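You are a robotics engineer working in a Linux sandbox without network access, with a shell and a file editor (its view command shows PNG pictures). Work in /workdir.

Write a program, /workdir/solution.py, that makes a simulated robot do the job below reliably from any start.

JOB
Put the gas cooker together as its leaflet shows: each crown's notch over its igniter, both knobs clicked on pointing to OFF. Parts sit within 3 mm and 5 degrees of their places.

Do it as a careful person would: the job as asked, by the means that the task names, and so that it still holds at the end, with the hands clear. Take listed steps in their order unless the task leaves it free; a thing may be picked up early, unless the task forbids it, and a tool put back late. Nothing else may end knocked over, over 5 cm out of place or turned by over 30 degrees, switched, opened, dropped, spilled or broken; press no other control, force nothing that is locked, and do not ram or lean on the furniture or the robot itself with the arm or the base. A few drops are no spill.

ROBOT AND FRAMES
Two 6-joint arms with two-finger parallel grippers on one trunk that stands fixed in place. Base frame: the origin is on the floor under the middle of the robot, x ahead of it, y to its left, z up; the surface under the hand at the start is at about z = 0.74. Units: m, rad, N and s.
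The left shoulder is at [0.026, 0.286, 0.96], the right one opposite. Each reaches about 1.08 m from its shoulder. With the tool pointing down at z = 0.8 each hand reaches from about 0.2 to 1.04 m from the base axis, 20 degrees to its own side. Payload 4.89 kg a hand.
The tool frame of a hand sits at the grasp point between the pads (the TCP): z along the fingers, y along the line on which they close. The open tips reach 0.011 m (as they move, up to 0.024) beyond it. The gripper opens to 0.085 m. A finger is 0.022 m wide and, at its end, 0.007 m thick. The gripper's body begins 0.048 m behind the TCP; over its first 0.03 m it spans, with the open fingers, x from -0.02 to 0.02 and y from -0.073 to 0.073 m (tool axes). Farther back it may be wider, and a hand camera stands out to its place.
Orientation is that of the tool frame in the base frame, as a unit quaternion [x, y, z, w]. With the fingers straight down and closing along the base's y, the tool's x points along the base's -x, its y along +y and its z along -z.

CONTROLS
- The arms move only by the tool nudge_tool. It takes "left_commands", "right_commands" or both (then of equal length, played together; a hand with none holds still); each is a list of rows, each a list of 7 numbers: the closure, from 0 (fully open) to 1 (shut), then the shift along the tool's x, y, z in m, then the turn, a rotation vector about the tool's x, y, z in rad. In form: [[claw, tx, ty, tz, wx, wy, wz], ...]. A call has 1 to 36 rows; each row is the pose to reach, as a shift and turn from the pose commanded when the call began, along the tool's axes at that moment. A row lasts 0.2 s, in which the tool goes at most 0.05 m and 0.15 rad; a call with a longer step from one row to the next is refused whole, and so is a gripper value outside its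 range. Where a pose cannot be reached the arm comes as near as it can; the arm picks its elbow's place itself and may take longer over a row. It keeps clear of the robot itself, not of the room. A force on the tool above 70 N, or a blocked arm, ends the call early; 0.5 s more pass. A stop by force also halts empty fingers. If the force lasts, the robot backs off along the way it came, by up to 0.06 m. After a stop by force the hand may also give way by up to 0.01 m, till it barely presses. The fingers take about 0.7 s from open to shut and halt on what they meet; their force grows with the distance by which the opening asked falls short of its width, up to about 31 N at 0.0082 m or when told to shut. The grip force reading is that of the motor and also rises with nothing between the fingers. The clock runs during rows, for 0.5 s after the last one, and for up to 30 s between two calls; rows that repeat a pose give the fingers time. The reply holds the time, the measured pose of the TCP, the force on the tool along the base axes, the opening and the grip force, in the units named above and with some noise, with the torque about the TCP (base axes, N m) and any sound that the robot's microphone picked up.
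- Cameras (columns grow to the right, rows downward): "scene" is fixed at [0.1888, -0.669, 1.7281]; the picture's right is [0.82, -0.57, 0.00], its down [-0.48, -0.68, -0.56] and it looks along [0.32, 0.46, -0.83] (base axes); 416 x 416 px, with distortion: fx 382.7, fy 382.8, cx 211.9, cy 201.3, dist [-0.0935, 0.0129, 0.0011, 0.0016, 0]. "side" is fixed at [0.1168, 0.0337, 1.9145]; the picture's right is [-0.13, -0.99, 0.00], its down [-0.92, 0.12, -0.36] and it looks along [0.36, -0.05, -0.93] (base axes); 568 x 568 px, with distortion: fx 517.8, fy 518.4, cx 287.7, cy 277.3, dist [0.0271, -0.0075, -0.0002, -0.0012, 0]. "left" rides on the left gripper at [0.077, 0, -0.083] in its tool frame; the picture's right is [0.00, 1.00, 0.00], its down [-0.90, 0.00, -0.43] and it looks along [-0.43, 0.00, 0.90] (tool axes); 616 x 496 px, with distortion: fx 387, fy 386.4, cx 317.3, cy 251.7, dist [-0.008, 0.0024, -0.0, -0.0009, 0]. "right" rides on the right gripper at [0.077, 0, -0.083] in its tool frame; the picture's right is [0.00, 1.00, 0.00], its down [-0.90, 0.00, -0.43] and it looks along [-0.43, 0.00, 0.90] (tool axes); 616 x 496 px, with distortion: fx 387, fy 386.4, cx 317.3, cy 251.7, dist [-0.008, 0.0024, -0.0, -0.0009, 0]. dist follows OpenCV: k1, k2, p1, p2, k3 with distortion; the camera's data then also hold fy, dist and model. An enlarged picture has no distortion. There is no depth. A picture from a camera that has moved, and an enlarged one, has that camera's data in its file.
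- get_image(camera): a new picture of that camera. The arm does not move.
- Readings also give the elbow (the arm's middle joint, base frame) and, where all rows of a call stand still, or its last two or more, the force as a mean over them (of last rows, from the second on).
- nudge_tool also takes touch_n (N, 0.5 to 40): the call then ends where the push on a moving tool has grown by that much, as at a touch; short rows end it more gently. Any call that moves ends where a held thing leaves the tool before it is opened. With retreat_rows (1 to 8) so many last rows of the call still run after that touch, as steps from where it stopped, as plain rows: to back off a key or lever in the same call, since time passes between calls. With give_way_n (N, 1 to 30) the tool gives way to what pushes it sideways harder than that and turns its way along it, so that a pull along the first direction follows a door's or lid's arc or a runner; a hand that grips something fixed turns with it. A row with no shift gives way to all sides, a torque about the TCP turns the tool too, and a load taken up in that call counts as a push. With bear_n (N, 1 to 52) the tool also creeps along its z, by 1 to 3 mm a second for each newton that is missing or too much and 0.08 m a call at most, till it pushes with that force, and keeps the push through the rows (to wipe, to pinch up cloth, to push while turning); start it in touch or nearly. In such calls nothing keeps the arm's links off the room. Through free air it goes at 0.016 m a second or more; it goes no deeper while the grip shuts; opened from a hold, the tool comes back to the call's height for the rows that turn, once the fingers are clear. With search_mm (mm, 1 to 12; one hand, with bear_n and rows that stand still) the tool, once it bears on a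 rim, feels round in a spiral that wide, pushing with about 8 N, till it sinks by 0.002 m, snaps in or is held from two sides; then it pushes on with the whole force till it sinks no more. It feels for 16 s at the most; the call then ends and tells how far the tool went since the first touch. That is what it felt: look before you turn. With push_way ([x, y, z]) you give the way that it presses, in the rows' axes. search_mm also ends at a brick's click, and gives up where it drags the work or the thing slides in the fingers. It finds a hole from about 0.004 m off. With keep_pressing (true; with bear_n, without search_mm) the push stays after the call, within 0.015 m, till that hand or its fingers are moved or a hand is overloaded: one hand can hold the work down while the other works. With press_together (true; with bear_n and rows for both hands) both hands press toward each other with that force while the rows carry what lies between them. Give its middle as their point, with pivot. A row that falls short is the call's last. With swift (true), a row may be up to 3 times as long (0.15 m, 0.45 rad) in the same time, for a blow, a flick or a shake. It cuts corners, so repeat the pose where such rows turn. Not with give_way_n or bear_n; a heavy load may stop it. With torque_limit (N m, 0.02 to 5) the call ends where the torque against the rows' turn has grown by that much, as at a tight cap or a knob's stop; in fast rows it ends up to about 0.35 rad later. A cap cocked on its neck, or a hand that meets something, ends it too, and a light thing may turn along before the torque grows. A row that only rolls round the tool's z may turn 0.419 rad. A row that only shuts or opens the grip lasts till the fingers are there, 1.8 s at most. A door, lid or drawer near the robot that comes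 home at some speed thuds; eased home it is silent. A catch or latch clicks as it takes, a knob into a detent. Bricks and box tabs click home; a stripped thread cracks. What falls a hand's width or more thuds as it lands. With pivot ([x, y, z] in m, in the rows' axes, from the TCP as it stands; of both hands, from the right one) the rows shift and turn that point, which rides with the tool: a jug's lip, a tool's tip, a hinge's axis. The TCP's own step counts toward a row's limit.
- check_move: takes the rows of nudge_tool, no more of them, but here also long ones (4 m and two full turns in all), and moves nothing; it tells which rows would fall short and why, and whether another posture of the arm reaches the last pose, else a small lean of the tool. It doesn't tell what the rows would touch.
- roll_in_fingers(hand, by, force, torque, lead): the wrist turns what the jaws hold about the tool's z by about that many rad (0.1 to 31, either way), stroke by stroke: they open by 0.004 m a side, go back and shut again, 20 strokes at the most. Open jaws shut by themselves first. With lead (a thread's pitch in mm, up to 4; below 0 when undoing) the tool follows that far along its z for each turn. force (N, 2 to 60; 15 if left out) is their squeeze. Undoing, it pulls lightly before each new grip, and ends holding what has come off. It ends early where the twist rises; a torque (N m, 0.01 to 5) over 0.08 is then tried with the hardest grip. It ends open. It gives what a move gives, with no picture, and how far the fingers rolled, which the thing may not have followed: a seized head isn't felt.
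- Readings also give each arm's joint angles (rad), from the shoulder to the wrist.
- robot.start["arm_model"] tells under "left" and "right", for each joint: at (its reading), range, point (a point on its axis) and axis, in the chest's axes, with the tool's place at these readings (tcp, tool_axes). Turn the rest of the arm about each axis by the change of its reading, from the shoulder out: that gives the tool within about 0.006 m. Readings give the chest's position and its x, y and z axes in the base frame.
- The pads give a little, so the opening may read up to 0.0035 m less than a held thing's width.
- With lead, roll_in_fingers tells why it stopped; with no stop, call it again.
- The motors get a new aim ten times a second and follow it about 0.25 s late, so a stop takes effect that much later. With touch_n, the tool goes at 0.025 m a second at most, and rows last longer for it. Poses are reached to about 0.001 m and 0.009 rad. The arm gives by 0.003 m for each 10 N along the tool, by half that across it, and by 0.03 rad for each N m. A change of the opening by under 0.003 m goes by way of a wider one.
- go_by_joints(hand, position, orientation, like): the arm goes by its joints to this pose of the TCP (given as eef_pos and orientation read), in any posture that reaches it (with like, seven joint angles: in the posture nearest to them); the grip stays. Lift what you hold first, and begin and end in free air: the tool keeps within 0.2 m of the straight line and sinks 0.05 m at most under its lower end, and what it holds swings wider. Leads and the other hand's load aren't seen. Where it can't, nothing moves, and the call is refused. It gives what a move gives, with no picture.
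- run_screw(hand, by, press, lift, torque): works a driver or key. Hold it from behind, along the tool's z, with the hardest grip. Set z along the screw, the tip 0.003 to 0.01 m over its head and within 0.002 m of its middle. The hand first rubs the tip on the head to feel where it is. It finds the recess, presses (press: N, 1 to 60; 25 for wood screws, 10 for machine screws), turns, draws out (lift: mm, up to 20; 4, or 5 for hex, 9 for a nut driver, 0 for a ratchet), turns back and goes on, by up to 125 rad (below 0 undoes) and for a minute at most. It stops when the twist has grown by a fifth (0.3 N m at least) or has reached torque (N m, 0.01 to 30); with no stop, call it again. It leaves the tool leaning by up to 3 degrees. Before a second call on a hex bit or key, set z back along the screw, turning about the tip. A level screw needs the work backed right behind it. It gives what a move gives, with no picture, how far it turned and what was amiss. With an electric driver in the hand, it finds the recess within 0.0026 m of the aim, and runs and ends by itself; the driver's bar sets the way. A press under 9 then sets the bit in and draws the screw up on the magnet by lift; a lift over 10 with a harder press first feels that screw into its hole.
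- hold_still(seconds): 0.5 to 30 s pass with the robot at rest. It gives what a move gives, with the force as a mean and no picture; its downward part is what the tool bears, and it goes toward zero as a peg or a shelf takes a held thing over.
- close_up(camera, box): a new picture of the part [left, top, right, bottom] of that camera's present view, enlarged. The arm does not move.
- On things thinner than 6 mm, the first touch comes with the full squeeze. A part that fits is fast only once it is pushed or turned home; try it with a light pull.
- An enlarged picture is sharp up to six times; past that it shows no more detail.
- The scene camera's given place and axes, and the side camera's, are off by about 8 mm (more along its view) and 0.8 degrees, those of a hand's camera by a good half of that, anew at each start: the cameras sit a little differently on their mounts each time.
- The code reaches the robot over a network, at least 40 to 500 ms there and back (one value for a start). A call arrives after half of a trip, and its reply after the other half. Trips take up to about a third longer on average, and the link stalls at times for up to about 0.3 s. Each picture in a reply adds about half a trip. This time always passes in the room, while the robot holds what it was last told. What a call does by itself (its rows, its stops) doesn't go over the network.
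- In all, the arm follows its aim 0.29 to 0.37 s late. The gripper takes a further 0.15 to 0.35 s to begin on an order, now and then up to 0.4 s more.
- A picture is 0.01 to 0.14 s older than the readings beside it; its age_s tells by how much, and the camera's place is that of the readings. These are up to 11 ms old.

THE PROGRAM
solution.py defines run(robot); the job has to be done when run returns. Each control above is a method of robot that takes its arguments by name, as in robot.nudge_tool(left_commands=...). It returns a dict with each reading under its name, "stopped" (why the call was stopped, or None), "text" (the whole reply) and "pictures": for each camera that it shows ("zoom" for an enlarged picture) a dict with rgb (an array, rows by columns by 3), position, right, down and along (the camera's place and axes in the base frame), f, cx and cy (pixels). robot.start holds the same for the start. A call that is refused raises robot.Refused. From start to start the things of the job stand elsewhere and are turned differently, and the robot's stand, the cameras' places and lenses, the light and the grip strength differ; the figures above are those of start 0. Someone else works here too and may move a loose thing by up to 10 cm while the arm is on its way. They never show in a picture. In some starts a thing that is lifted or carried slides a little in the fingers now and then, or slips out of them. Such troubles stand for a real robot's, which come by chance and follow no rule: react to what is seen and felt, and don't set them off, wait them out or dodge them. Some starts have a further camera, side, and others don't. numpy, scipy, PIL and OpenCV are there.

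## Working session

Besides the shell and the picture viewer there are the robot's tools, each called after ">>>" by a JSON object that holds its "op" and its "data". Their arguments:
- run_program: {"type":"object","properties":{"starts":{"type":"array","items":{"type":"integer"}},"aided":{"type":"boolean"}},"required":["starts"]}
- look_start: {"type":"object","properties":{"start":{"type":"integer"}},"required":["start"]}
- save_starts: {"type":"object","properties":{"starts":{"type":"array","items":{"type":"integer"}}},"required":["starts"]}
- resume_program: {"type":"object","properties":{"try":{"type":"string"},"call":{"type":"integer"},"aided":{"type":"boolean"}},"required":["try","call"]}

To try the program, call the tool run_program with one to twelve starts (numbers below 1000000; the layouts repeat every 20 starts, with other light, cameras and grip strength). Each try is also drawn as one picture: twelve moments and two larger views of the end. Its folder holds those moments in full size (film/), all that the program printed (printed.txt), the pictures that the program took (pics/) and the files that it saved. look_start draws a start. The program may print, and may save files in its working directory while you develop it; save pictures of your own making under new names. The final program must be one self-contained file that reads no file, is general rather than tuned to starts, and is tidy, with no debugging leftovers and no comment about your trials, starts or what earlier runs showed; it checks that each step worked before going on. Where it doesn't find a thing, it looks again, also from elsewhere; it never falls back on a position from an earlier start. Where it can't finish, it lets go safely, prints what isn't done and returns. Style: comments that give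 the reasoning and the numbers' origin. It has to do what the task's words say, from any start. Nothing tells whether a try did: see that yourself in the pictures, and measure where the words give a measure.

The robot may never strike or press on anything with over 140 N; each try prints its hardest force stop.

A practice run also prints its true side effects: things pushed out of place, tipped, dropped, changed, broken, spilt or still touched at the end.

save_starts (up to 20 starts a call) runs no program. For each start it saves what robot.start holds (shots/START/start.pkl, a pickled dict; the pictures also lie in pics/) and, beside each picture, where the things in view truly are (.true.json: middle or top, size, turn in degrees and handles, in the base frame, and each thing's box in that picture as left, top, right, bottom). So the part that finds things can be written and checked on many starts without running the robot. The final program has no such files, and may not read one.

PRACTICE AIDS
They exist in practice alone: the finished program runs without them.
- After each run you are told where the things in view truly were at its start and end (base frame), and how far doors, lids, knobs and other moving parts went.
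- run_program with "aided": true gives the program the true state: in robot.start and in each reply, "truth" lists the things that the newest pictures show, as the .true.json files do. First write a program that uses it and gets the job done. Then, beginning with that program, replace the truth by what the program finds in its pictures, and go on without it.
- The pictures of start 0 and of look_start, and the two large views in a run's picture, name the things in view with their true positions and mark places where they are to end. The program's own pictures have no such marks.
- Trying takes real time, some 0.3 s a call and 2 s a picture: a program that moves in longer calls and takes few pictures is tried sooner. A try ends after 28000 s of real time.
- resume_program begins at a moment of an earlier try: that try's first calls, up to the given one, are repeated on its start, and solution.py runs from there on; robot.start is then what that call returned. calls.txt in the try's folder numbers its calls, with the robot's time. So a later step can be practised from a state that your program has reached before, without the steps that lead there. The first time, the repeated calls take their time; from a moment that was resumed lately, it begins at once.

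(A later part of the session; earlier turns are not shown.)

```bash
cd /workdir && ls && wc -l src/* && cat mk.sh && cat lg.sh && cat devtail.py && cat dev_stress.py
```

```text
__pycache__
ba.py
ba2.py
built.py
cal007.pkl
cases.py
data.py
dbg.py
dev_film.py
dev_flip.py
dev_plan.py
dev_resume.py
dev_scatter.py
dev_stress.py
devtail.py
e1.py
ed.py
ex1.py
ex2.py
ex3.py
ex4.py
ex5.py
he0.npy
lg.sh
lib0.py
meas.py
mk.sh
mkres.py
mont.py
pics
runs
shelf.py
shots
solution.py
src
src_v1
src_v2
start0
t1.py
t10.py
t11.py
t12.py
t13.py
t14.py
t15.py
t16.py
t17.py
t18.py
t19.py
t2.py
t20.py
t21.py
t22.py
t23.py
t24.py
t25.py
t26.py
t27.py
t28.py
t29.py
t3.py
t30.py
t31.py
t32.py
t4.py
t5.py
t6.py
t7.py
t8.py
t9.py
truthlib.py
tumble_dev.py
v
   111 src/a_geometry.py
   169 src/b_shapes.py
   275 src/c_view.py
   344 src/d_find.py
   146 src/e_hand.py
   247 src/f_plan.py
   676 src/g_job.py
  1968 total
#!/bin/bash
cd /workdir; cat src/*.py devtail.py "$@" > solution.py; python3 -m py_compile solution.py && wc -l solution.py
#!/bin/bash
# lg.sh run [grep pattern]
sed -e 's/stopped in row/row/; s/the commanded pose is now the measured one//; s/<\[ */</g; s/  */ /g' runs/$1/log.txt | grep -E "${2:-.}" | cut -c1-${3:-220}


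# ---- development only ----
import pickle as _pk, time as _tm
np.set_printoptions(precision=1, suppress=True, linewidth=200)
_LOG = open('log.txt', 'w')
_print = print
def print(*a, **k):
    _print(*a, **k)
    if 'file' not in k:
        _print(*a, file=_LOG, flush=True)
_D = {'n': 0, 'truth': None, 'job': None}
_NAMES = {'large drip pan': 'large drip pan', 'small drip pan': 'small drip pan', 'large crown': 'large burner crown', 'small crown': 'small burner crown',
          'large cap': 'large cooker ring cap', 'small cap': 'small cooker ring cap', 'grid': 'square cooker grid', 'knob': 'gas knob'}


def _fmt(a):
    if isinstance(a, np.ndarray) and a.shape == (4, 4):
        return '<%s tilt %.1f yaw %.1f>' % (a[:3, 3] * 1000, tilt_of(a) / DEG, yaw_of(a) / DEG)
    if isinstance(a, np.ndarray) and a.shape == (3,) and np.abs(a).max() < 1.2:
        return str(a * 1000)
    if isinstance(a, (float, np.floating)):
        return '%.3g' % a
    if isinstance(a, tuple):
        return '(' + ' '.join(map(_fmt, a)) + ')'
    if isinstance(a, str) and 'as much as' in a:
        return 'TOUCH'
    return str(a)


def note(*a, view=None, pose=None, shape=None):
    extra = ''
    if view is not None and getattr(view, 'truth', None):
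        ts = [t for t in view.truth if t['name'] == _NAMES[shape.name]]
        if ts:
            m = apply(pose, shape.middle)
            t = min(ts, key=lambda t: norm(t['centre'] - m))
            extra = ' | vs truth %s tilt %.1f/%s yaw %.1f' % ((m - t['centre']) * 1000, tilt_of(pose) / DEG, t['tilt'],
                                                          wrap(yaw_of(pose) - (t['yaw'] + 90 * (shape.kind == 'knob')) * DEG, shape.period) / DEG if shape.period else 0)
    print('  [%d p%d]' % (_D.get('calls', 0), _D['n'] - 1), *map(_fmt, a), extra, flush=True, file=_LOG)


_look = Hand.look
def _dev_look(self):
    rep = self.robot.get_image(camera=self.name)
    _D['calls'] = _D.get('calls', 0) + 1
    p = rep['pictures'][self.name]
    v = View(p, self.pose, self.mount, self.opening, self.gains)
    v.truth = rep.get('truth')
    _pk.dump({**{k: x for k, x in p.items() if k != 'rgb'}, 'png': cv2.imencode('.png', p['rgb'])[1], 'tool': self.pose, 'mount': self.mount, 'w': self.opening,
              'hand': self.name, 'gains': self.gains, 'cooker': self.cooker, 'truth': v.truth, 'load': self.load and (self.load[0].name, self.load[1])}, open('v%03d.pkl' % _D['n'], 'wb'))
    _D['n'] += 1
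    return v
Hand.look = _dev_look
_play = Hand.play
def _dev_play(self, poses, **options):
    _D['calls'] = _D.get('calls', 0) + 1
    try:
        return _play(self, poses, **options)
    finally:
        r = self.readings
        other = {k: r.pop(k) for k in list(r) if not k.startswith(('left', 'right', 'chest')) and k not in ('pictures', 'truth', 'text', 't', 'stopped', 'arm_model')}
        other = {k: v for k, v in other.items() if not k.startswith(('stopped in', 'hardest', 'stops so', 'row '))}
        if other or (r['stopped'] and 'as much as' not in r['stopped']):
            note('call', self.name, r['stopped'], other, self.pose, self.reading('wrist_force'))
Hand.play = _dev_play
_fc = Bench.find_cooker
def _dev_fc(self):
    out = _fc(self)
    for h in self.hands:
        note('cooker', h.name, h.cooker, h.mount[:3, 3])
    return out
Bench.find_cooker = _dev_fc
_sv = Bench.survey
def _dev_sv(self, shapes, views=()):
    _sv(self, shapes, views)
    note('survey', '; '.join(s.name + ' ' + ' '.join('%.2f@%d,%d' % (p.sure, *(p.middle[:2] * 1000)) for p in self.loose if p.shape is s and p.sure > 0.3) for s in shapes))
Bench.survey = _dev_sv


# ---- stress: let parts fall in odd ways, then recover as after a real slip ----
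_place0 = Job.place
def _stress_place(self, hand, step):
    rng = self.__dict__.setdefault('rng', np.random.default_rng(int(abs(self.robot_seed) * 1e6) % 2 ** 31))
    done = self.__dict__.setdefault('drops', [])
    shape = step.shape
    if step in done or rng.random() > STRESS[shape.kind][0]:
        done.append(step)
        return _place0(self, hand, step)
    done.append(step)
    start = apply(hand.pose @ hand.load[1], shape.middle)
    flip = rng.random() < STRESS[shape.kind][1]
    share = rng.uniform(0.0, 0.3) if flip else rng.uniform(0.3, 1.0)
    at = start + share * (step.middle - start) + [*rng.normal(0, 0.008, 2), 0]
    terrain, tool = self.terrain(), hand.pose
    if flip:
        at[0] = np.clip(at[0], self.middle()[0] - 0.05, self.middle()[0] + 0.08)
        tool = turn(Z * hand.side * -60 * DEG) @ turn(-Y * rng.uniform(105, 130) * DEG) @ turn(Z * np.pi) @ DOWN
    part = tool @ hand.load[1]
    part[:3, 3] += at - apply(part, shape.middle)
    tool = part @ inverse(hand.load[1])
    pts = np.vstack([apply(part, shape.corners), apply(tool, hand_points(0.085, 0.085))])
    if flip:
        pts = np.vstack([pts, hand.posture(tool)[3] - 0.08 * Z])
    tool = shift(Z * (terrain.depth(pts, terrain.roomy) + rng.uniform(0.012, 0.03))) @ tool
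    if flip:
        self.travel(hand, shift([*at[:2], 1.12]) @ frame(hand.pose[:3, :3]))
        hand.move(shift(Z * (1.15 - tool[2, 3])) @ tool)
        hand.move(tool)
    else:
        self.travel(hand, tool)
    print('DROP', shape.name, 'flip' if flip else 'path', _fmt(hand.pose @ hand.load[1]), file=_LOG)
    hand.load = None
    hand.open_to(0.085)
    if flip:
        hand.move(shift(Z * max(1.15 - hand.pose[2, 3], 0)) @ hand.pose)
        hand.move(shift([*at[:2], 1.12]) @ DOWN)
    hand.closure = 0.01
    raise Dropped(shape, at)
Job.place = _stress_place
_init0 = Job.__init__
def _stress_init(self, robot):
    _init0(self, robot)
    self.robot_seed = float(robot.start['left_eef_pos'][0] + robot.start['pictures']['left']['rgb'].mean())
Job.__init__ = _stress_init
STRESS = {'pan': (0.2, 0.6), 'crown': (0.3, 0.7), 'cap': (0.35, 0.7), 'grid': (0.2, 0.6), 'knob': (0.45, 0.6)}
```

```bash
cd /workdir && cat src/g_job.py | head -560
```

```text
# ---------------------------------------------------------------------------
# The job
# ---------------------------------------------------------------------------

class Part:
    """A part in the pose in which it was last seen, and how sure that sighting was (0 to 1)."""

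    def __init__(self, shape, pose, sure=1.0):
        self.shape, self.pose, self.sure = shape, pose, sure

    @property
    def middle(self):
        return apply(self.pose, self.shape.middle)

    def hulls(self):
        return [apply(self.pose, hull) for hull in self.shape.hulls]


class Step(Part):
    """A part in its place: on which burner and where on the cooker. Its pose follows from the cooker's."""

    def __init__(self, shape, size, place):
        super().__init__(shape, None)
        self.size, self.place = size, place
        self.name = shape.name if size in shape.name else f'{shape.name} of the {size} burner'

    def covers(self, other):
        """Whether this part has to come off before the other can be handled."""
        stack = ('pan', 'crown', 'cap', 'grid')
        return (self.size == other.size and self.shape.kind in stack
                and other.shape.kind in stack[:stack.index(self.shape.kind)])


def leaflet_steps():
    """The leaflet's steps in their order: pans, crowns, caps, grids, knobs.

    A pan lies on the plate. A crown's ring (10 mm over its foot) lies on the 22 mm burner, with its
    notch toward the knobs, where the igniter stands. A cap's disc (8 mm over its foot) lies on the
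    crown. A grid's legs stand on the plate inside the sockets. A knob sits on its spindle's collar,
    with its stripe toward the burners, where OFF is marked.
    """
    return [Step(shapes[size], size, shift(at + np.multiply(offset, MM)) @ turn(Z * yaw))
            for shapes, offset, yaw in ((PANS, (0, 0, 0), 0), (CROWNS, (0, 0, 12), np.pi), (CAPS, (0, 0, 29), 0),
                                        (dict.fromkeys(BURNER_AT, GRID), (0, 0, 0.7), 0),
                                        (dict.fromkeys(BURNER_AT, KNOB), SPINDLE_OFFSET / MM + (0, 0, 2), 0))
            for size, at in BURNER_AT.items()]


def misfit(shape, pose, goal):
    """How far a part is from its place, as a share of what is allowed.

    The job allows 3 mm and 5 degrees, of which some is kept for the error of measuring. Caps and
    knobs are glossy black, so their height and slope are measured less well; but one that is not
    home rides 8 mm or more high. A grid with one leg out of its socket slopes by only 3 degrees.
    """
    error = inverse(goal) @ pose
    middle = apply(error, shape.middle) - shape.middle
    high, tilted, twisted = {'cap': (4, 5, 5), 'knob': (4.5, 5, 4.5), 'grid': (2.6, 2, 3.5)}.get(shape.kind, (2.6, 3.5, 3.5))
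    twist = wrap(yaw_of(error), shape.period) if shape.period else 0
    return max(norm(middle[:2]) / (2.4 * MM), abs(middle[2]) / (high * MM), tilt_of(error) / (tilted * DEG), abs(twist) / (twisted * DEG))


# How far over its seat a part first meets the cooker: a pan meets the burner, a crown the igniter,
# a cap the crown, a grid the sockets and a knob the spindle.
ENTRY = {'pan': 22 * MM, 'crown': 12 * MM, 'cap': 8 * MM, 'grid': 7 * MM, 'knob': 15 * MM}
# A true match is mostly believed at 0.7, and at 0.4 or more even in deep shade; a false one mostly at 0.3, and seldom above 0.45.
FAINT, LIKELY, CERTAIN = 0.38, 0.47, 0.6


class Bench:
    """What lies on the table, and how the hands get about and look at it."""

    def __init__(self, robot):
        readings = dict(robot.start)
        self.hands = [Hand(robot, readings, name) for name in ('left', 'right')]
        self.steps = leaflet_steps()
        self.cooker = None
        self.boards = []
        self.fitted = []    # the steps that are done
        self.loose = []     # sightings of the other parts
        self.ventured = []  # the points at which a doubtful sighting was acted on for the present step
        self.surveys = 0

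    def things(self, but=()):
        return [part for part in self.fitted + self.loose if part.sure > LIKELY and part not in but]

    def terrain(self, but=()):
        if self.cooker is None:
            # Nothing of the job stands higher than this, the leaflet aside.
            return Terrain(TABLE + 0.12, [])
        hulls = [apply(self.cooker, hull) for hull in cooker_hulls()] + self.boards
        hulls += [apply(part.pose, solid) for part in self.things(but) for solid in part.shape.solids]
        return Terrain(self.cooker[2, 3] - PLATE_HEIGHT, hulls)

    def middle(self):
        """The middle of the work: the cooker's, or straight ahead while that is not known."""
        if self.cooker is None:
            return np.array([0.57, 0, TABLE + PLATE_HEIGHT])
        return apply(self.cooker, PLATE.mean(axis=0))

    def hand_for(self, point):
        return self.hands[int(point[1] < self.middle()[1])]

    # ----- getting about -----

    def park(self, hand):
        rest = shift([0.36, self.middle()[1] + 0.37 * hand.side, TABLE + 0.31]) @ DOWN
        if gap(hand.pose, rest)[0] > 0.02:
            hand.move(*route(hand, rest, self.terrain()), step=0.048)

    def travel(self, hand, target):
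        """Take a hand to a pose through free air, with the other hand out of the way."""
        self.park(self.hands[hand is self.hands[0]])
        stopped = hand.move(*route(hand, target, self.terrain()), step=0.03 if hand.load else 0.048)
        if stopped:
            raise Trouble(f'the {hand.name} hand was stopped on its way ({stopped})')

    def view_from(self, hand, eye, *angles):
        self.travel(hand, camera_pose(eye, *angles))
        return hand.look()

    def eye_for(self, hand, point, back, inward, height):
        """A place for the camera over a point; never far out, where a wall or the shelf may be."""
        x, y, _ = self.middle()
        return np.clip(point + [-back, -hand.side * inward, height], (0.22, y - 0.4, 0), (x + 0.2, y + 0.4, 2))

    def view_of(self, hand, point, back=0.02, inward=0.0, height=0.24):
        eye = self.eye_for(hand, point, back, inward, height)
        ahead, aside = np.arctan2((point - eye)[:2], height)
        # Aimed a little beyond the point, which then shows above the fingers, and sideways only if need be.
        return self.view_from(hand, eye, ahead + 8 * DEG, 0.0, aside - np.clip(aside, -28 * DEG, 28 * DEG))

    def slanted_view_of(self, hand, part, first):
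        """A second picture of a part, well apart from the first and from a side where nothing hides it."""
        terrain, rim = self.terrain(), part.middle + circle(0.4 * part.shape.width, 0, 8)

        def drawback(offset):
            eye = self.eye_for(hand, part.middle, *offset)
            sight_lines = rim[:, None] + np.linspace(0.03, 0.4, 20)[:, None] * (eye - rim[:, None])
            return np.mean(terrain.depth(sight_lines, terrain.tight) > 0) + max(1 - norm(eye - first.eye) / 0.08, 0)

        return self.view_of(hand, part.middle, *min(((0.1, 0.06, 0.21), (0.1, -0.06, 0.21), (0, 0.11, 0.21), (0, -0.11, 0.21)),
                                                    key=drawback))

    def masked(self, views, shape, point=None):
        """The views without the fitted things that could pass for a part's edges, and without
        the plate if the part lies beside the cooker, where the plate may hide it."""
        known = self.fitted + [Part(COOKER, self.cooker)]
        hulls = [hull for part in known if part.shape.cue == shape.cue for hull in part.hulls()]
        if point is not None and not over_cooker(self.cooker, point, 0.4 * shape.width):
            hulls.append(apply(self.cooker, PLATE))
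        return [view.without(hulls) for view in views]

    # ----- the cooker -----

    def set_cooker(self, pose):
        """Take in the cooker's pose, and face each hand's own measure of it the same way."""
        self.cooker = pose
        for step in self.steps:
            step.pose = pose @ step.place
        for hand in self.hands:
            if hand.cooker[:3, 0] @ pose[:3, 0] < 0:
                hand.cooker = hand.cooker @ turn(Z * np.pi)

    def overviews(self, hand, rows):
        return [self.view_from(hand, (x, 0.12 * hand.side, TABLE + 0.40), 12 * DEG) for x in rows]

    def find_cooker(self):
        """Find the cooker, and measure it and each camera's mount. Gives the pictures taken."""
        views = {hand: [] for hand in self.hands}
        for rows in ((0.42, 0.58), (0.33, 0.5), (0.46, 0.66)):
            for hand in self.hands:
                views[hand] += self.overviews(hand, rows)
            score, guess = sweep(COOKER, sum(views.values(), []), TABLE + PLATE_HEIGHT, 1)[0]
            if score < 0.4:
                continue
            self.cooker = guess
            if all(self.measure_cooker(hand, guess, views[hand]) for hand in self.hands[::-1]):
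                self.set_cooker(face_cooker(self.hands[1].cooker, sum(views.values(), [])))
                return sum(views.values(), [])
            self.cooker = None
        raise Missing('the cooker was not found')

    def measure_cooker(self, hand, guess, views):
        """Only turning the camera tells its mount's error from the cooker's place, so look from three sides."""
        for yaw, slant in ((0, 35), (75, 15), (-75, 15)):
            eye = guess[:3, 3] + 0.29 * (Z * np.cos(slant * DEG) - heading(yaw * DEG) * np.sin(slant * DEG))
            views.append(self.view_from(hand, eye, (slant + 6) * DEG, yaw * DEG))
        hand.mount, hand.cooker, miss = calibrate(guess, views)
        if miss is None or miss > 0.6:
            return False
        gains = colour_gains(hand.cooker, views)
        hand.gains = hand.gains * gains
        for view in views:
            view.tint(gains)
        return True

    def follow_cooker(self, hand, view, resting=()):
        """See by its sockets whether the cooker stands where it did, and measure it anew if not. Tells if it has moved."""
        def shifted(pose):
            return norm(apply(pose, SOCKETS) - apply(hand.cooker, SOCKETS)).max() > 2 * MM

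        view = view.without([hull for part in self.fitted + list(resting) for hull in part.hulls()])
        match, pose = settle(COOKER, hand.cooker, [view], 3, spread((2, 2, FIXED), (FIXED, FIXED, FIXED)))
        note('sockets', match, agreement(COOKER, pose, view)[1], pose[:3, 3] - hand.cooker[:3, 3])
        if agreement(COOKER, pose, view)[1] < 0.12 or (match > 0.35 and not shifted(pose)):
            return False
        views = self.overviews(hand, self.middle()[0] - np.array([0.15, 0]))
        guesses = [hand.cooker] + [guess for _, guess in sweep(COOKER, views, hand.cooker[2, 3], 3)]
        match, pose = max((settle(COOKER, guess, views, 9, FLAT) for guess in guesses), key=lambda trial: trial[0])
        pose = max((pose, pose @ turn(Z * np.pi)), key=lambda way: way[:3, 0] @ hand.cooker[:3, 0])
        note('cooker again', match, pose, hand.cooker)
        if match < 0.35 or not shifted(pose):
            return False
        move = pose @ inverse(hand.cooker)
        for each in self.hands:
            each.cooker = move @ each.cooker
        self.set_cooker(move @ self.cooker)
        return True

    # ----- the loose parts -----

    def rivals(self, part):
        """Other sightings that would be the same thing: at the same spot, and alike in colour and size."""
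        return [other for other in self.loose if other is not part and other.shape.cue == part.shape.cue
                and 0.5 < other.shape.width / part.shape.width < 2
                and norm((other.middle - part.middle)[:2]) < 0.3 * max(other.shape.width, part.shape.width)]

    def remember(self, part):
        """Keep a sighting, unless a surer one says that something else lies there."""
        rivals = self.rivals(part)
        if all(other.sure < max(part.sure, LIKELY) or other.shape is part.shape for other in rivals):
            self.loose = [other for other in self.loose if other not in rivals or part.sure < LIKELY] + [part]

    def forget(self, part):
        self.loose = [other for other in self.loose if other is not part]

    def survey(self, shapes, views=()):
        """Look over the whole table for these parts; each survey looks from other places than the last."""
        middle, views = self.middle(), list(views)
        spots = ([(-0.15, 0.37), (0.04, 0.37), (0.04, 0.08)], [(-0.22, 0.1), (-0.22, 0.4), (-0.05, 0.28), (0.1, 0.4), (0.1, 0.12)],
                 [(-0.1, 0.05), (-0.28, 0.25), (-0.08, 0.42), (0.12, 0.28), (0.12, 0.0)])[self.surveys % 3]
        self.surveys += 1
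        for hand in self.hands:
            views += [self.view_from(hand, (max(middle[0] + x, 0.25), middle[1] + y * hand.side, middle[2] + 0.32), 10 * DEG)
                      for x, y in spots]
        self.boards = self.boards or find_boards(views, middle)
        self.loose = [part for part in self.loose if part.shape not in shapes]
        found = [Part(shape, pose, sure) for shape in shapes
                 for sure, pose in candidates(shape, self.masked(views, shape), self.cooker)[:5]]
        for part in sorted(found, key=lambda part: -part.sure):
            self.remember(part)

    def follow_neighbours(self, hand, view):
        """Bring those loose parts up to date that a picture shows are no longer where they were seen."""
        for part in self.things(but=self.fitted):
            views = self.masked([view], part.shape, part.middle)
            if agreement(part.shape, part.pose, views[0])[1] > 0.8 and settle(part.shape, part.pose, views, 6, NEAR)[0] < 0.3:
                part.sure = 0.4
                for sure, pose in candidates(part.shape, views, hand.cooker, part.middle, 0.13)[:1]:
                    if sure > LIKELY:
                        part.sure, part.pose = sure, pose
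                note('neighbour', part.shape.name, part.sure, part.pose)

    def inspect(self, shape, point):
        """Look closely for a part near a point. Gives its likeliest sighting and the pictures, or None."""
        hand = self.hand_for(point)
        first = self.view_of(hand, point)
        self.loose = [part for part in self.loose if part.shape is not shape or norm((part.middle - point)[:2]) > 0.03]
        self.follow_neighbours(hand, first)
        sightings, aim, views = [], None, None
        for sure, pose in candidates(shape, self.masked([first], shape), hand.cooker, point, 0.17)[:4]:
            guess = Part(shape, pose)
            if any(other.sure > max(sure, CERTAIN) or other.shape is shape and other.sure > LIKELY for other in self.rivals(guess)):
                continue
            if aim is None or norm(guess.middle - aim) > 0.08:
                aim = guess.middle
                above = first if norm((aim - point)[:2]) < 0.07 else self.view_of(hand, aim)
                views = [above, self.slanted_view_of(hand, guess, above)]
            masked = self.masked(views, shape, guess.middle)
            sure, pose = make_out(shape, pose, masked, hand.cooker, self.terrain())
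< truncated lines 284-309 >
...ings[-1][0].sure > LIKELY:
                    self.remember(sightings[-1][0])
                    return sightings[-1]
            # A doubtful sighting will do after a survey, and after two once that has been to no avail.
            if sightings and round_ > bool(self.ventured) and len(self.ventured) < 6:
                best = max(sightings, key=lambda sighting: sighting[0].sure
                           * 0.7 ** sum(norm(sighting[0].middle - point) < 0.03 for point in self.ventured))
                self.ventured.append(best[0].middle)
                return best
            points = []
        raise Missing(f'the {shape.name} was not found')


class Job(Bench):
    """Handling the parts, step by step."""

    def __init__(self, robot):
        super().__init__(robot)
        self.leads = {}         # shape: the point where the part that was last handled should be
        self.in_the_way = []    # shapes of the parts to be laid aside before anything else, the last one first
        self.failed = []        # tool poses from which a grip did not work
        self.used_spots = []
        self.grip = None
        self.in_doubt = False   # whether a mishap may have disturbed the fitted parts

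    def undone(self):
        return [step for step in self.steps if step not in self.fitted]

    # ----- picking up and laying down -----

    def free_spots(self, hand, shape, point, terrain):
        """Up to ten places on the hand's side of the table with room for a part, as (cost, spot)."""
        reach = 0.7 * shape.width + 0.015
        rings = np.array([circle(radius, MM, 32) for radius in np.linspace(0, reach, 8)])
        middle = self.middle() * [1, 1, 0] + (terrain.table + BOARD) * Z
        # The table's front edge is about 0.2 m before the cooker's middle, and its ends 0.65 m beside it.
        spots = [middle + [x, y * hand.side, 0] for x in np.arange(-0.1 + 0.3 * shape.width, 0.16, 0.025)
                 for y in np.arange(0.17, 0.62 - reach, 0.025)]
        # Best near, wholly on a board or off it, and not where it has been laid to no avail before.
        spots = [(3 * norm(spot - point) + 3 * any(norm(spot - used) < 0.05 for used in self.used_spots)
                  + 300 * np.ptp(np.minimum(terrain.depth(spot + 0.6 * rings[..., None, :], terrain.tight), 0))
                  + 300 * np.maximum(terrain.depth(spot + rings, terrain.roomy), 0).sum(), spot) for spot in spots]
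        spread_out = []
        for cost, spot in sorted(spots, key=lambda option: option[0]):
            if all(norm(spot - other) > 0.07 for _, other in spread_out):
                spread_out.append((cost, spot))
        return spread_out[:10]

    def plan(self, hand, part, step, but=()):
        """How to pick a part up: (cost, grip, whether it can go straight to the step's place)."""
        shape, pose, terrain = part.shape, part.pose, self.terrain([part, *but])
        cost, grip = grip_for_fitting(hand, shape, pose, hand.cooker @ step.place, terrain, self.failed) if step else (np.inf, None)
        if cost > EASY:
            spots = self.free_spots(hand, shape, part.middle, terrain)
            other_cost, other = grip_for_resting(hand, shape, pose, spots, terrain, self.failed, cost - 2)
            if other:
                return picking_costs(hand, pose, [other], terrain, self.failed)[0][0], other, False
        return cost, grip, True

    def make_room(self, hand, part, step, cost):
        """If another part keeps the fingers from this one, have that laid aside first. Tells whether one does."""
        movable = [other for other in self.things() if other.shape is not part.shape and other.shape not in self.in_the_way
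                   and norm(other.middle - part.middle) < 0.2
                   and not (other in self.fitted and (other.shape is KNOB or any(top.covers(other) for top in self.fitted)))]
        # Undoing a step is the worse of the two.
        eased, other = least((self.plan(hand, part, step, [other])[0] + 5 * (other in self.fitted), other) for other in movable)
        if eased > min(cost - 8, HOPELESS):
            return False
        if other in self.fitted and part.shape not in self.in_the_way:
            self.in_the_way.append(part.shape)      # or it would be walled in again at once
        self.take_away(other)
        return True

    def take_away(self, part):
        print(f'The {part.shape.name} is in the way.')
        if part in self.fitted:
            self.fitted.remove(part)
            self.remember(Part(part.shape, part.pose))
        self.in_the_way.append(part.shape)
        self.leads[part.shape] = part.middle

    def pick(self, hand, part, grip, views=None):
        """Grip a part and lift it clear. Without views, its pose and width are only rough guesses."""
        shape, pose, slack = part.shape, part.pose, 4 * MM if views else 20 * MM
        hand.closure = 1 - grip.opening / FULL_OPENING
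        self.failed.append(pose @ grip.tool)
        self.travel(hand, pose @ grip.tool @ shift(-Z * 0.045))
        if views:
            # It may have been moved meanwhile: a last look from just above.
            views = self.masked(views + [hand.look()], shape, part.middle)
            pose = settle(shape, pose, views, 3, LEVEL if shape.kind == 'cap' and tilt_of(pose) < 0.1 * DEG else NEAR)[1]
            match, share = agreement(shape, pose, views[-1])
            note('closer', shape.name, match, share, pose)
            if share > 0.25 and match < 0.45 * part.sure:
                raise Trouble(f'the {shape.name} is no longer where it was seen')
        target = pose @ grip.tool
        if not hand.move(target, step=0.005, touch_n=6) and gap(hand.pose, target)[0] > 2 * MM:
            hand.move(target, step=0.005, touch_n=6)
        note('down', (inverse(target) @ hand.pose)[:3, 3], gap(hand.pose, target)[1] / DEG, self.hands[0].readings['stopped'], hand.reading('wrist_force'))
        if np.any(np.greater(gap(hand.pose, target), (3 * MM, 4 * DEG))):
            raise Trouble(f'the fingers did not get down to the {shape.name}')
        hand.open_to(0)
        note('gripped', hand.opening, grip.width, (inverse(target) @ hand.pose)[:3, 3])
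        if not max(grip.width - slack if views else 0, 1.5 * MM) < hand.opening < grip.width + slack:
            raise Trouble(f'the fingers did not close on the {shape.name} as expected')
        self.failed.pop()
        self.forget(part)
        # The pads have drawn the part to their middle and turned it to lie along them.
        slip = (inverse(hand.pose) @ target)[:3, 3] * [1, 0, 1]
        hand.load, self.grip = (shape, shift(slip) @ inverse(grip.tool)), grip
        hand.move(shift(Z * 0.025) @ hand.pose, step=0.015)

    def fish_out(self, hand, part):
        """Take a part that cannot be made out well with wide open fingers, and lay it in the open."""
        terrain = self.terrain([part])
        part.pose = shift([*part.middle[:2], terrain.table - 10 * MM])
        cost, grip = least(picking_costs(hand, part.pose, groping_grips(part.shape), terrain, self.failed))
        note('grope', part.shape.name, cost, part.pose @ grip.tool)
        if cost > HOPELESS:
            raise Trouble(f'the fingers cannot get at the {part.shape.name}')
        self.pick(hand, part, grip)
        self.lay_down(hand)

    def let_go(self, hand, distance=0.035):
        """Open the fingers, and draw them back along their length."""
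        opening = self.grip.opening if hand.load else min(hand.opening + 0.01, FULL_OPENING)
        hand.load = None
        if hand.closure > 1 - opening / FULL_OPENING:
            hand.open_to(opening)
        hand.move(hand.pose @ shift(-Z * distance), step=0.015)
        hand.closure = 0.0

    def set_down(self, hand):
        """Lower the held part till it touches, and leave it there."""
        shape, held = hand.load
        height = apply(hand.pose @ held, shape.corners)[:, 2].min() - (hand.cooker[2, 3] - PLATE_HEIGHT)
        hand.move(shift(-Z * (height + 25 * MM)) @ hand.pose, step=0.004, touch_n=5)
        part = Part(shape, hand.pose @ held, CERTAIN)
        note('set down', shape.name, part.pose, hand.pose, self.hands[0].readings['stopped'])
        self.remember(part)
        self.leads[shape] = part.middle
        # One that is let go at a tilt tips toward the hand, which has to leave it room.
        self.let_go(hand, 0.035 + shape.width * (tilt_of(part.pose) > 20 * DEG))

    def hand_over(self, giver):
        """Have the other hand take the held part from its upper side. Gives the hand that then holds it."""
        taker, terrain = self.hands[giver is self.hands[0]], self.terrain()
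        cost, pose, grip = best_meeting(giver, taker, self.middle() + [-0.08, 0, 0.22], terrain)
        note('meeting', cost, pose, grip and pose @ grip.tool, grip and pose @ inverse(giver.load[1]))
        if cost > BLOCKED:
            return giver
        self.travel(giver, pose @ inverse(giver.load[1]))
        # A pan's underside mirrors much, so only a clear measure is better than none.
        self.measure_in_hand(giver, 0.55)
        shape, held = giver.load
        target = giver.pose @ held @ grip.tool
        taker.closure = 1 - (grip.width + 20 * MM) / FULL_OPENING
        if not (taker.move(*route(taker, target @ shift(-Z * 0.06), terrain)) or taker.move(target, step=0.005, touch_n=6)):
            taker.open_to(0)
        note('taken', taker.opening, gap(taker.pose, target), giver.reading('wrist_force'))
        if gap(taker.pose, target)[0] > 5 * MM or not 1.5 * MM < taker.opening < grip.width + 4 * MM:
            self.let_go(taker, 0.06)
            return giver
        taker.load = shape, inverse(taker.pose) @ giver.pose @ held
        self.let_go(giver, 0.06)
        self.grip = grip
        return taker

    def lay_down(self, hand):
        """Lay the held part on a free spot of the table, as nearly upright as the grip allows."""
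        (shape, held), terrain = hand.load, self.terrain()
        spots = self.free_spots(hand, shape, hand.pose[:3, 3], terrain)
        cost, pose = best_resting(hand, shape, held, spots, self.grip.points, terrain)
        note('lay down', shape.name, cost, pose)
        if cost < HOPELESS:
            self.used_spots.append(apply(pose, shape.middle) * [1, 1, 0] + (terrain.table + BOARD) * Z)
            self.travel(hand, shift(Z * 0.012) @ pose @ inverse(held))
        self.set_down(hand)

    # ----- fitting and checking -----

    def measure_in_hand(self, hand, enough=0.3):
        """Measure from a picture how the part sits in the fingers. Tells whether it could be made out."""
        shape, held = hand.load
        view = hand.look()
        guess, axes = view.tool @ held, view.tool[:3, :3]
        # Between flat pads a part tends to slide, or else to swing about the line on which they close.
        # The slope of a small black part is hard to see, so there the plainer accounts get a head start.
        accounts = [(0.0, spread((6, 6, 6), (12, 12, 12)))]
        if shape.kind in ('cap', 'knob'):
            accounts += [(0.1, spread((6, 6, 6), (FIXED, 12, FIXED), axes)), (0.18, spread((6, 6, 6), (FIXED,) * 3))]

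        def best_fit(guesses, reach):
            trials = [(*settle(shape, start, [view], reach, prior), bonus) for start in guesses for bonus, prior in accounts]
            return max(trials, key=lambda trial: trial[0] + trial[2])[:2]

        match, pose = best_fit([guess], 3)
        if match < 0.65:
            pinch = apply(view.tool, Z * (finger_reach(hand.opening) - 5 * MM))
            guesses = [shift(axes @ [x * MM, 0, z * MM]) @ turned(guess, axes[:, 1] * swung * DEG, pinch)
                       for x, z, swung in ((0, 0, 0), (-7, 0, 0), (7, 0, 0), (0, 7, 0), (0, 0, -10), (0, 0, 10), (0, 0, -22), (0, 0, 22))]
            match, pose = max((match + 0.05, pose), best_fit(guesses, 6), key=lambda trial: trial[0])
        note('in hand', shape.name, match, inverse(view.tool) @ pose, held, view=view, pose=pose, shape=shape)
        if match > enough:
            hand.load = shape, inverse(view.tool) @ pose
        return match > enough

    def place(self, hand, step):
        """Carry the held part to its place, line it up there and lower it onto its seat."""
        shape, terrain, points = step.shape, self.terrain(), hand_points(self.grip.width, self.grip.width)
        goal = best_placing(hand, shape, hand.load[1], hand.cooker @ step.place, points, terrain)[1]
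        entry = ENTRY[shape.kind] + 3 * MM
        hover = entry + (17 if shape.kind in ('pan', 'crown') else 9) * MM

        def over(height):
            return shift(Z * height) @ goal @ inverse(hand.load[1])

        self.travel(hand, over(hover))
        for _ in range(4):
            if not self.measure_in_hand(hand):
                raise Trouble(f'the {shape.name} cannot be made out in the fingers')
            note('awk', awkwardness(hand, over(0), points, terrain))
            if awkwardness(hand, over(0), points, terrain) > 2 * BLOCKED:
                raise Trouble(f'the {shape.name} has shifted too far in the fingers')
            hand.move(over(hover), over(entry), step=0.01)
            if gap(hand.pose, over(entry))[0] > 1.2 * MM:
                hand.move(over(entry))
            note('entry', (hand.pose[:3, 3] - over(entry)[:3, 3]))
            hand.heard = ''
            stopped = hand.move(over(-2.5 * MM), step=0.003, touch_n=7)
            short = hand.pose[2, 3] - over(0)[2, 3]
            note('lowered', stopped, short, hand.pose[:3, 3] - over(0)[:3, 3], hand.reading('wrist_force'))
            if shape is KNOB and not hand.clicked:
                # The hole has next to no play, so the hand feels round for the spindle.
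                hand.play([hand.pose] * 10, bear_n=15, search_mm=3)
                note('search', hand.clicked, hand.pose[:3, 3] - over(0)[:3, 3])
            if hand.clicked if shape is KNOB else short < 3.5 * MM:
                self.leads[shape] = step.middle
                self.let_go(hand)
                return
            hand.move(shift(Z * (hover - short)) @ hand.pose, step=0.01)
        raise Trouble(f'the {step.name} would not go down onto its seat')

    def sits_right(self, hand, step, views, strictness=1.0):
        """Whether these views show a part in its place."""
        shape, goal = step.shape, hand.cooker @ step.place
        others = [part for part in self.fitted + [Part(COOKER, self.cooker)] if part is not step
                  and (part.shape.cue == shape.cue or part in self.fitted and part.covers(step))]
        views = [view.without([hull for part in others for hull in part.hulls()]) for view in views]
        # A slope has to be clearly the better account, as a shadow's edge can pass for one.
        (level, pose), (sloping, other) = (settle(shape, goal, views, 3, prior) for prior in (LEVEL, NEAR))
        if sloping > level + (0.1 if shape.kind in ('cap', 'knob') else 0.03):
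```

```bash
cd /workdir && sed -n 280,312p src/g_job.py; echo ......; sed -n 560,680p src/g_job.py
```

```text
                above = first if norm((aim - point)[:2]) < 0.07 else self.view_of(hand, aim)
                views = [above, self.slanted_view_of(hand, guess, above)]
            masked = self.masked(views, shape, guess.middle)
            sure, pose = make_out(shape, pose, masked, hand.cooker, self.terrain())
            note('made out', shape.name, sure, pose, view=views[1], pose=pose, shape=shape)
            if sure <= FAINT:
                # In deep shade a small part's edges may not show, though a patch of its colour does.
                clear, pose = clear_mark(shape, guess.middle, masked, hand.cooker)
                note('mark', shape.name, clear, pose)
                sure = (FAINT * clear + sure) / 2 if clear > 0.4 and shape.width < FULL_OPENING else 0
            part = Part(shape, pose, sure)
            if sure and all(other.sure < max(sure, LIKELY) for other in self.rivals(part) if other.shape is not shape):
                sightings.append((part, hand, views))
                if sure > CERTAIN:
                    break
        return max(sightings, key=lambda sighting: sighting[0].sure, default=None)

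    def find(self, shape, lead, near):
        """Look for a part: first where it was last (lead), then at its likely places, those near
        a point first; when none is left, survey again. Gives the part, the hand and the pictures."""
        points, sightings = [] if lead is None else [lead], []
        for round_ in range(4):
            if round_:
                self.survey([shape])
            # Faint sightings are only worth a look once a fresh survey has brought nothing better.
            likely = [part for part in self.loose if part.shape is shape and (round_ or part.sure > 0.35)]
            likely.sort(key=lambda part: 0.1 * norm(part.middle - near) - min(part.sure, 0.55))
            for point in points + [part.middle for part in likely]:
                sightings += filter(None, [self.inspect(shape, point)])
                if sightings and sightings[-1][0].sure > LIKELY:
                    self.remember(sightings[-1][0])
                    return sightings[-1]
            # A doubtful sighting will do after a survey, and after two once that has been to no avail.
......
        if sloping > level + (0.1 if shape.kind in ('cap', 'knob') else 0.03):
            level, pose = sloping, other
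        pointed = not shape.pointer or point_the_way(shape, pose, views)[1] > 0.25
        sights = support(shape, pose, views)[1]
        note('check', step.name, len(views), level, sights, pointed, misfit(shape, pose, goal), view=views[-1], pose=pose, shape=shape)
        return pointed and sights > 0.4 and level > 0.4 * strictness and misfit(shape, pose, goal) < 1 / strictness

    def check(self, hand, step):
        """Look whether a part sits in its place; a close call is decided with more pictures from other sides."""
        views = []
        for back, inward, strictness in ((0.07, 0.0, 1.3), (-0.02, 0.05, 1.1), (0.03, -0.07, 1.0)):
            views.append(self.view_of(hand, step.middle, back, inward, 0.19))
            if len(views) == 1 and self.follow_cooker(hand, views[0], [step]):
                views = [self.view_of(hand, step.middle, back, inward, 0.19)]
            if self.sits_right(hand, step, views, strictness):
                return True
        return False

    def review(self):
        """Check all fitted parts again, and take back the steps that no longer hold."""
        self.in_doubt = False
        for step in sorted(self.fitted, key=lambda step: step.size):
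            # A cap hides its crown, but could not sit right if the crown did not.
            hidden = step.shape.kind == 'crown' and any(top.covers(step) for top in self.fitted)
            if not hidden and not self.check(self.hand_for(step.middle), step):
                print(f'The {step.name} no longer sits right.')
                self.fitted.remove(step)
                self.remember(Part(step.shape, step.pose))

    # ----- the whole -----

    def advance(self, step):
        """Handle one part: the one for this step, or whatever has to be laid aside first."""
        covering = [other for other in self.fitted if other.covers(step)]
        if covering and not self.in_the_way:
            self.take_away(max(covering, key=self.steps.index))
        shape = self.in_the_way[-1] if self.in_the_way else step.shape
        part, hand, views = self.find(shape, self.leads.get(shape), step.middle)
        self.leads[shape] = part.middle
        # A part on the table that is not certain may lie otherwise than it seems, if two grips have failed.
        misread = part.sure < CERTAIN and len(self.failed) % 3 == 2 and not over_cooker(self.cooker, part.middle)
        if part.sure <= FAINT or misread and shape.width < FULL_OPENING:
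            return self.fish_out(hand, part)
        aim = None if self.in_the_way else step
        if aim and misfit(shape, part.pose, hand.cooker @ step.place) < 1 and self.check(hand, step):
            self.forget(part)   # it has come to rest in its place
        else:
            cost, grip, straight = self.plan(hand, part, aim)
            note('grip', shape.name, hand.name, cost, straight, part.pose, grip and part.pose @ grip.tool)
            if cost > BLOCKED and self.make_room(hand, part, aim, cost):
                return
            if cost > HOPELESS:
                raise Trouble(f'the fingers cannot get at the {shape.name}')
            self.in_doubt |= bool(over_cooker(self.cooker, part.middle, shape.width / 2))
            self.pick(hand, part, grip, views)
            if must_change_hands(*hand.load):
                hand = self.hand_over(hand)
                straight = aim and not must_change_hands(*hand.load)
            if not straight:
                self.lay_down(hand)
                del self.in_the_way[-1:]
                return
            self.place(hand, step)
            if not self.check(hand, step):
                self.remember(Part(shape, step.pose))
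                raise Trouble(f'the {step.name} does not sit right')
        self.fitted.append(step)
        del self.leads[shape]
        self.failed, self.used_spots, self.ventured = [], [], []

    def recover(self, trouble):
        """After a mishap: lay down what is held, and get the fingers clear."""
        print(f'Trouble: {trouble}.')
        if isinstance(trouble, Dropped):
            self.leads[trouble.shape] = np.array([*trouble.point[:2], self.cooker[2, 3] - 0.03])
        for hand in self.hands:
            if hand.closure:
                self.in_doubt |= bool(over_cooker(self.cooker, hand.pose[:3, 3], 0.02))
            for action in (self.lay_down, self.set_down, self.let_go):
                try:
                    if hand.closure if action == self.let_go else hand.load:
                        action(hand)
                except Dropped as dropped:
                    return self.recover(dropped)
                except Trouble as further:
                    print(f'Trouble: {further}.')

    def assemble(self):
        self.survey({step.shape for step in self.steps}, self.find_cooker())
        # Ten tries would do if nothing went wrong.
        for _ in range(50):
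            try:
                if self.undone():
                    self.advance(self.undone()[0])
                if not self.undone() or self.in_doubt and not self.in_the_way:
                    self.review()
                if not self.undone():
                    return
            except Trouble as trouble:
                self.recover(trouble)

    def run(self):
        try:
            self.assemble()
        except (Missing, Trouble) as reason:
            print(f'Stopped: {reason}.')
        for hand in self.hands:
            try:
                self.park(hand)
            except Trouble as trouble:
                print(f'Trouble: {trouble}.')
        names = ', '.join(step.name for step in self.undone())
        print(f'Not done: {names}.' if names else 'The cooker is put together.')


def run(robot):
    Job(robot).run()
```

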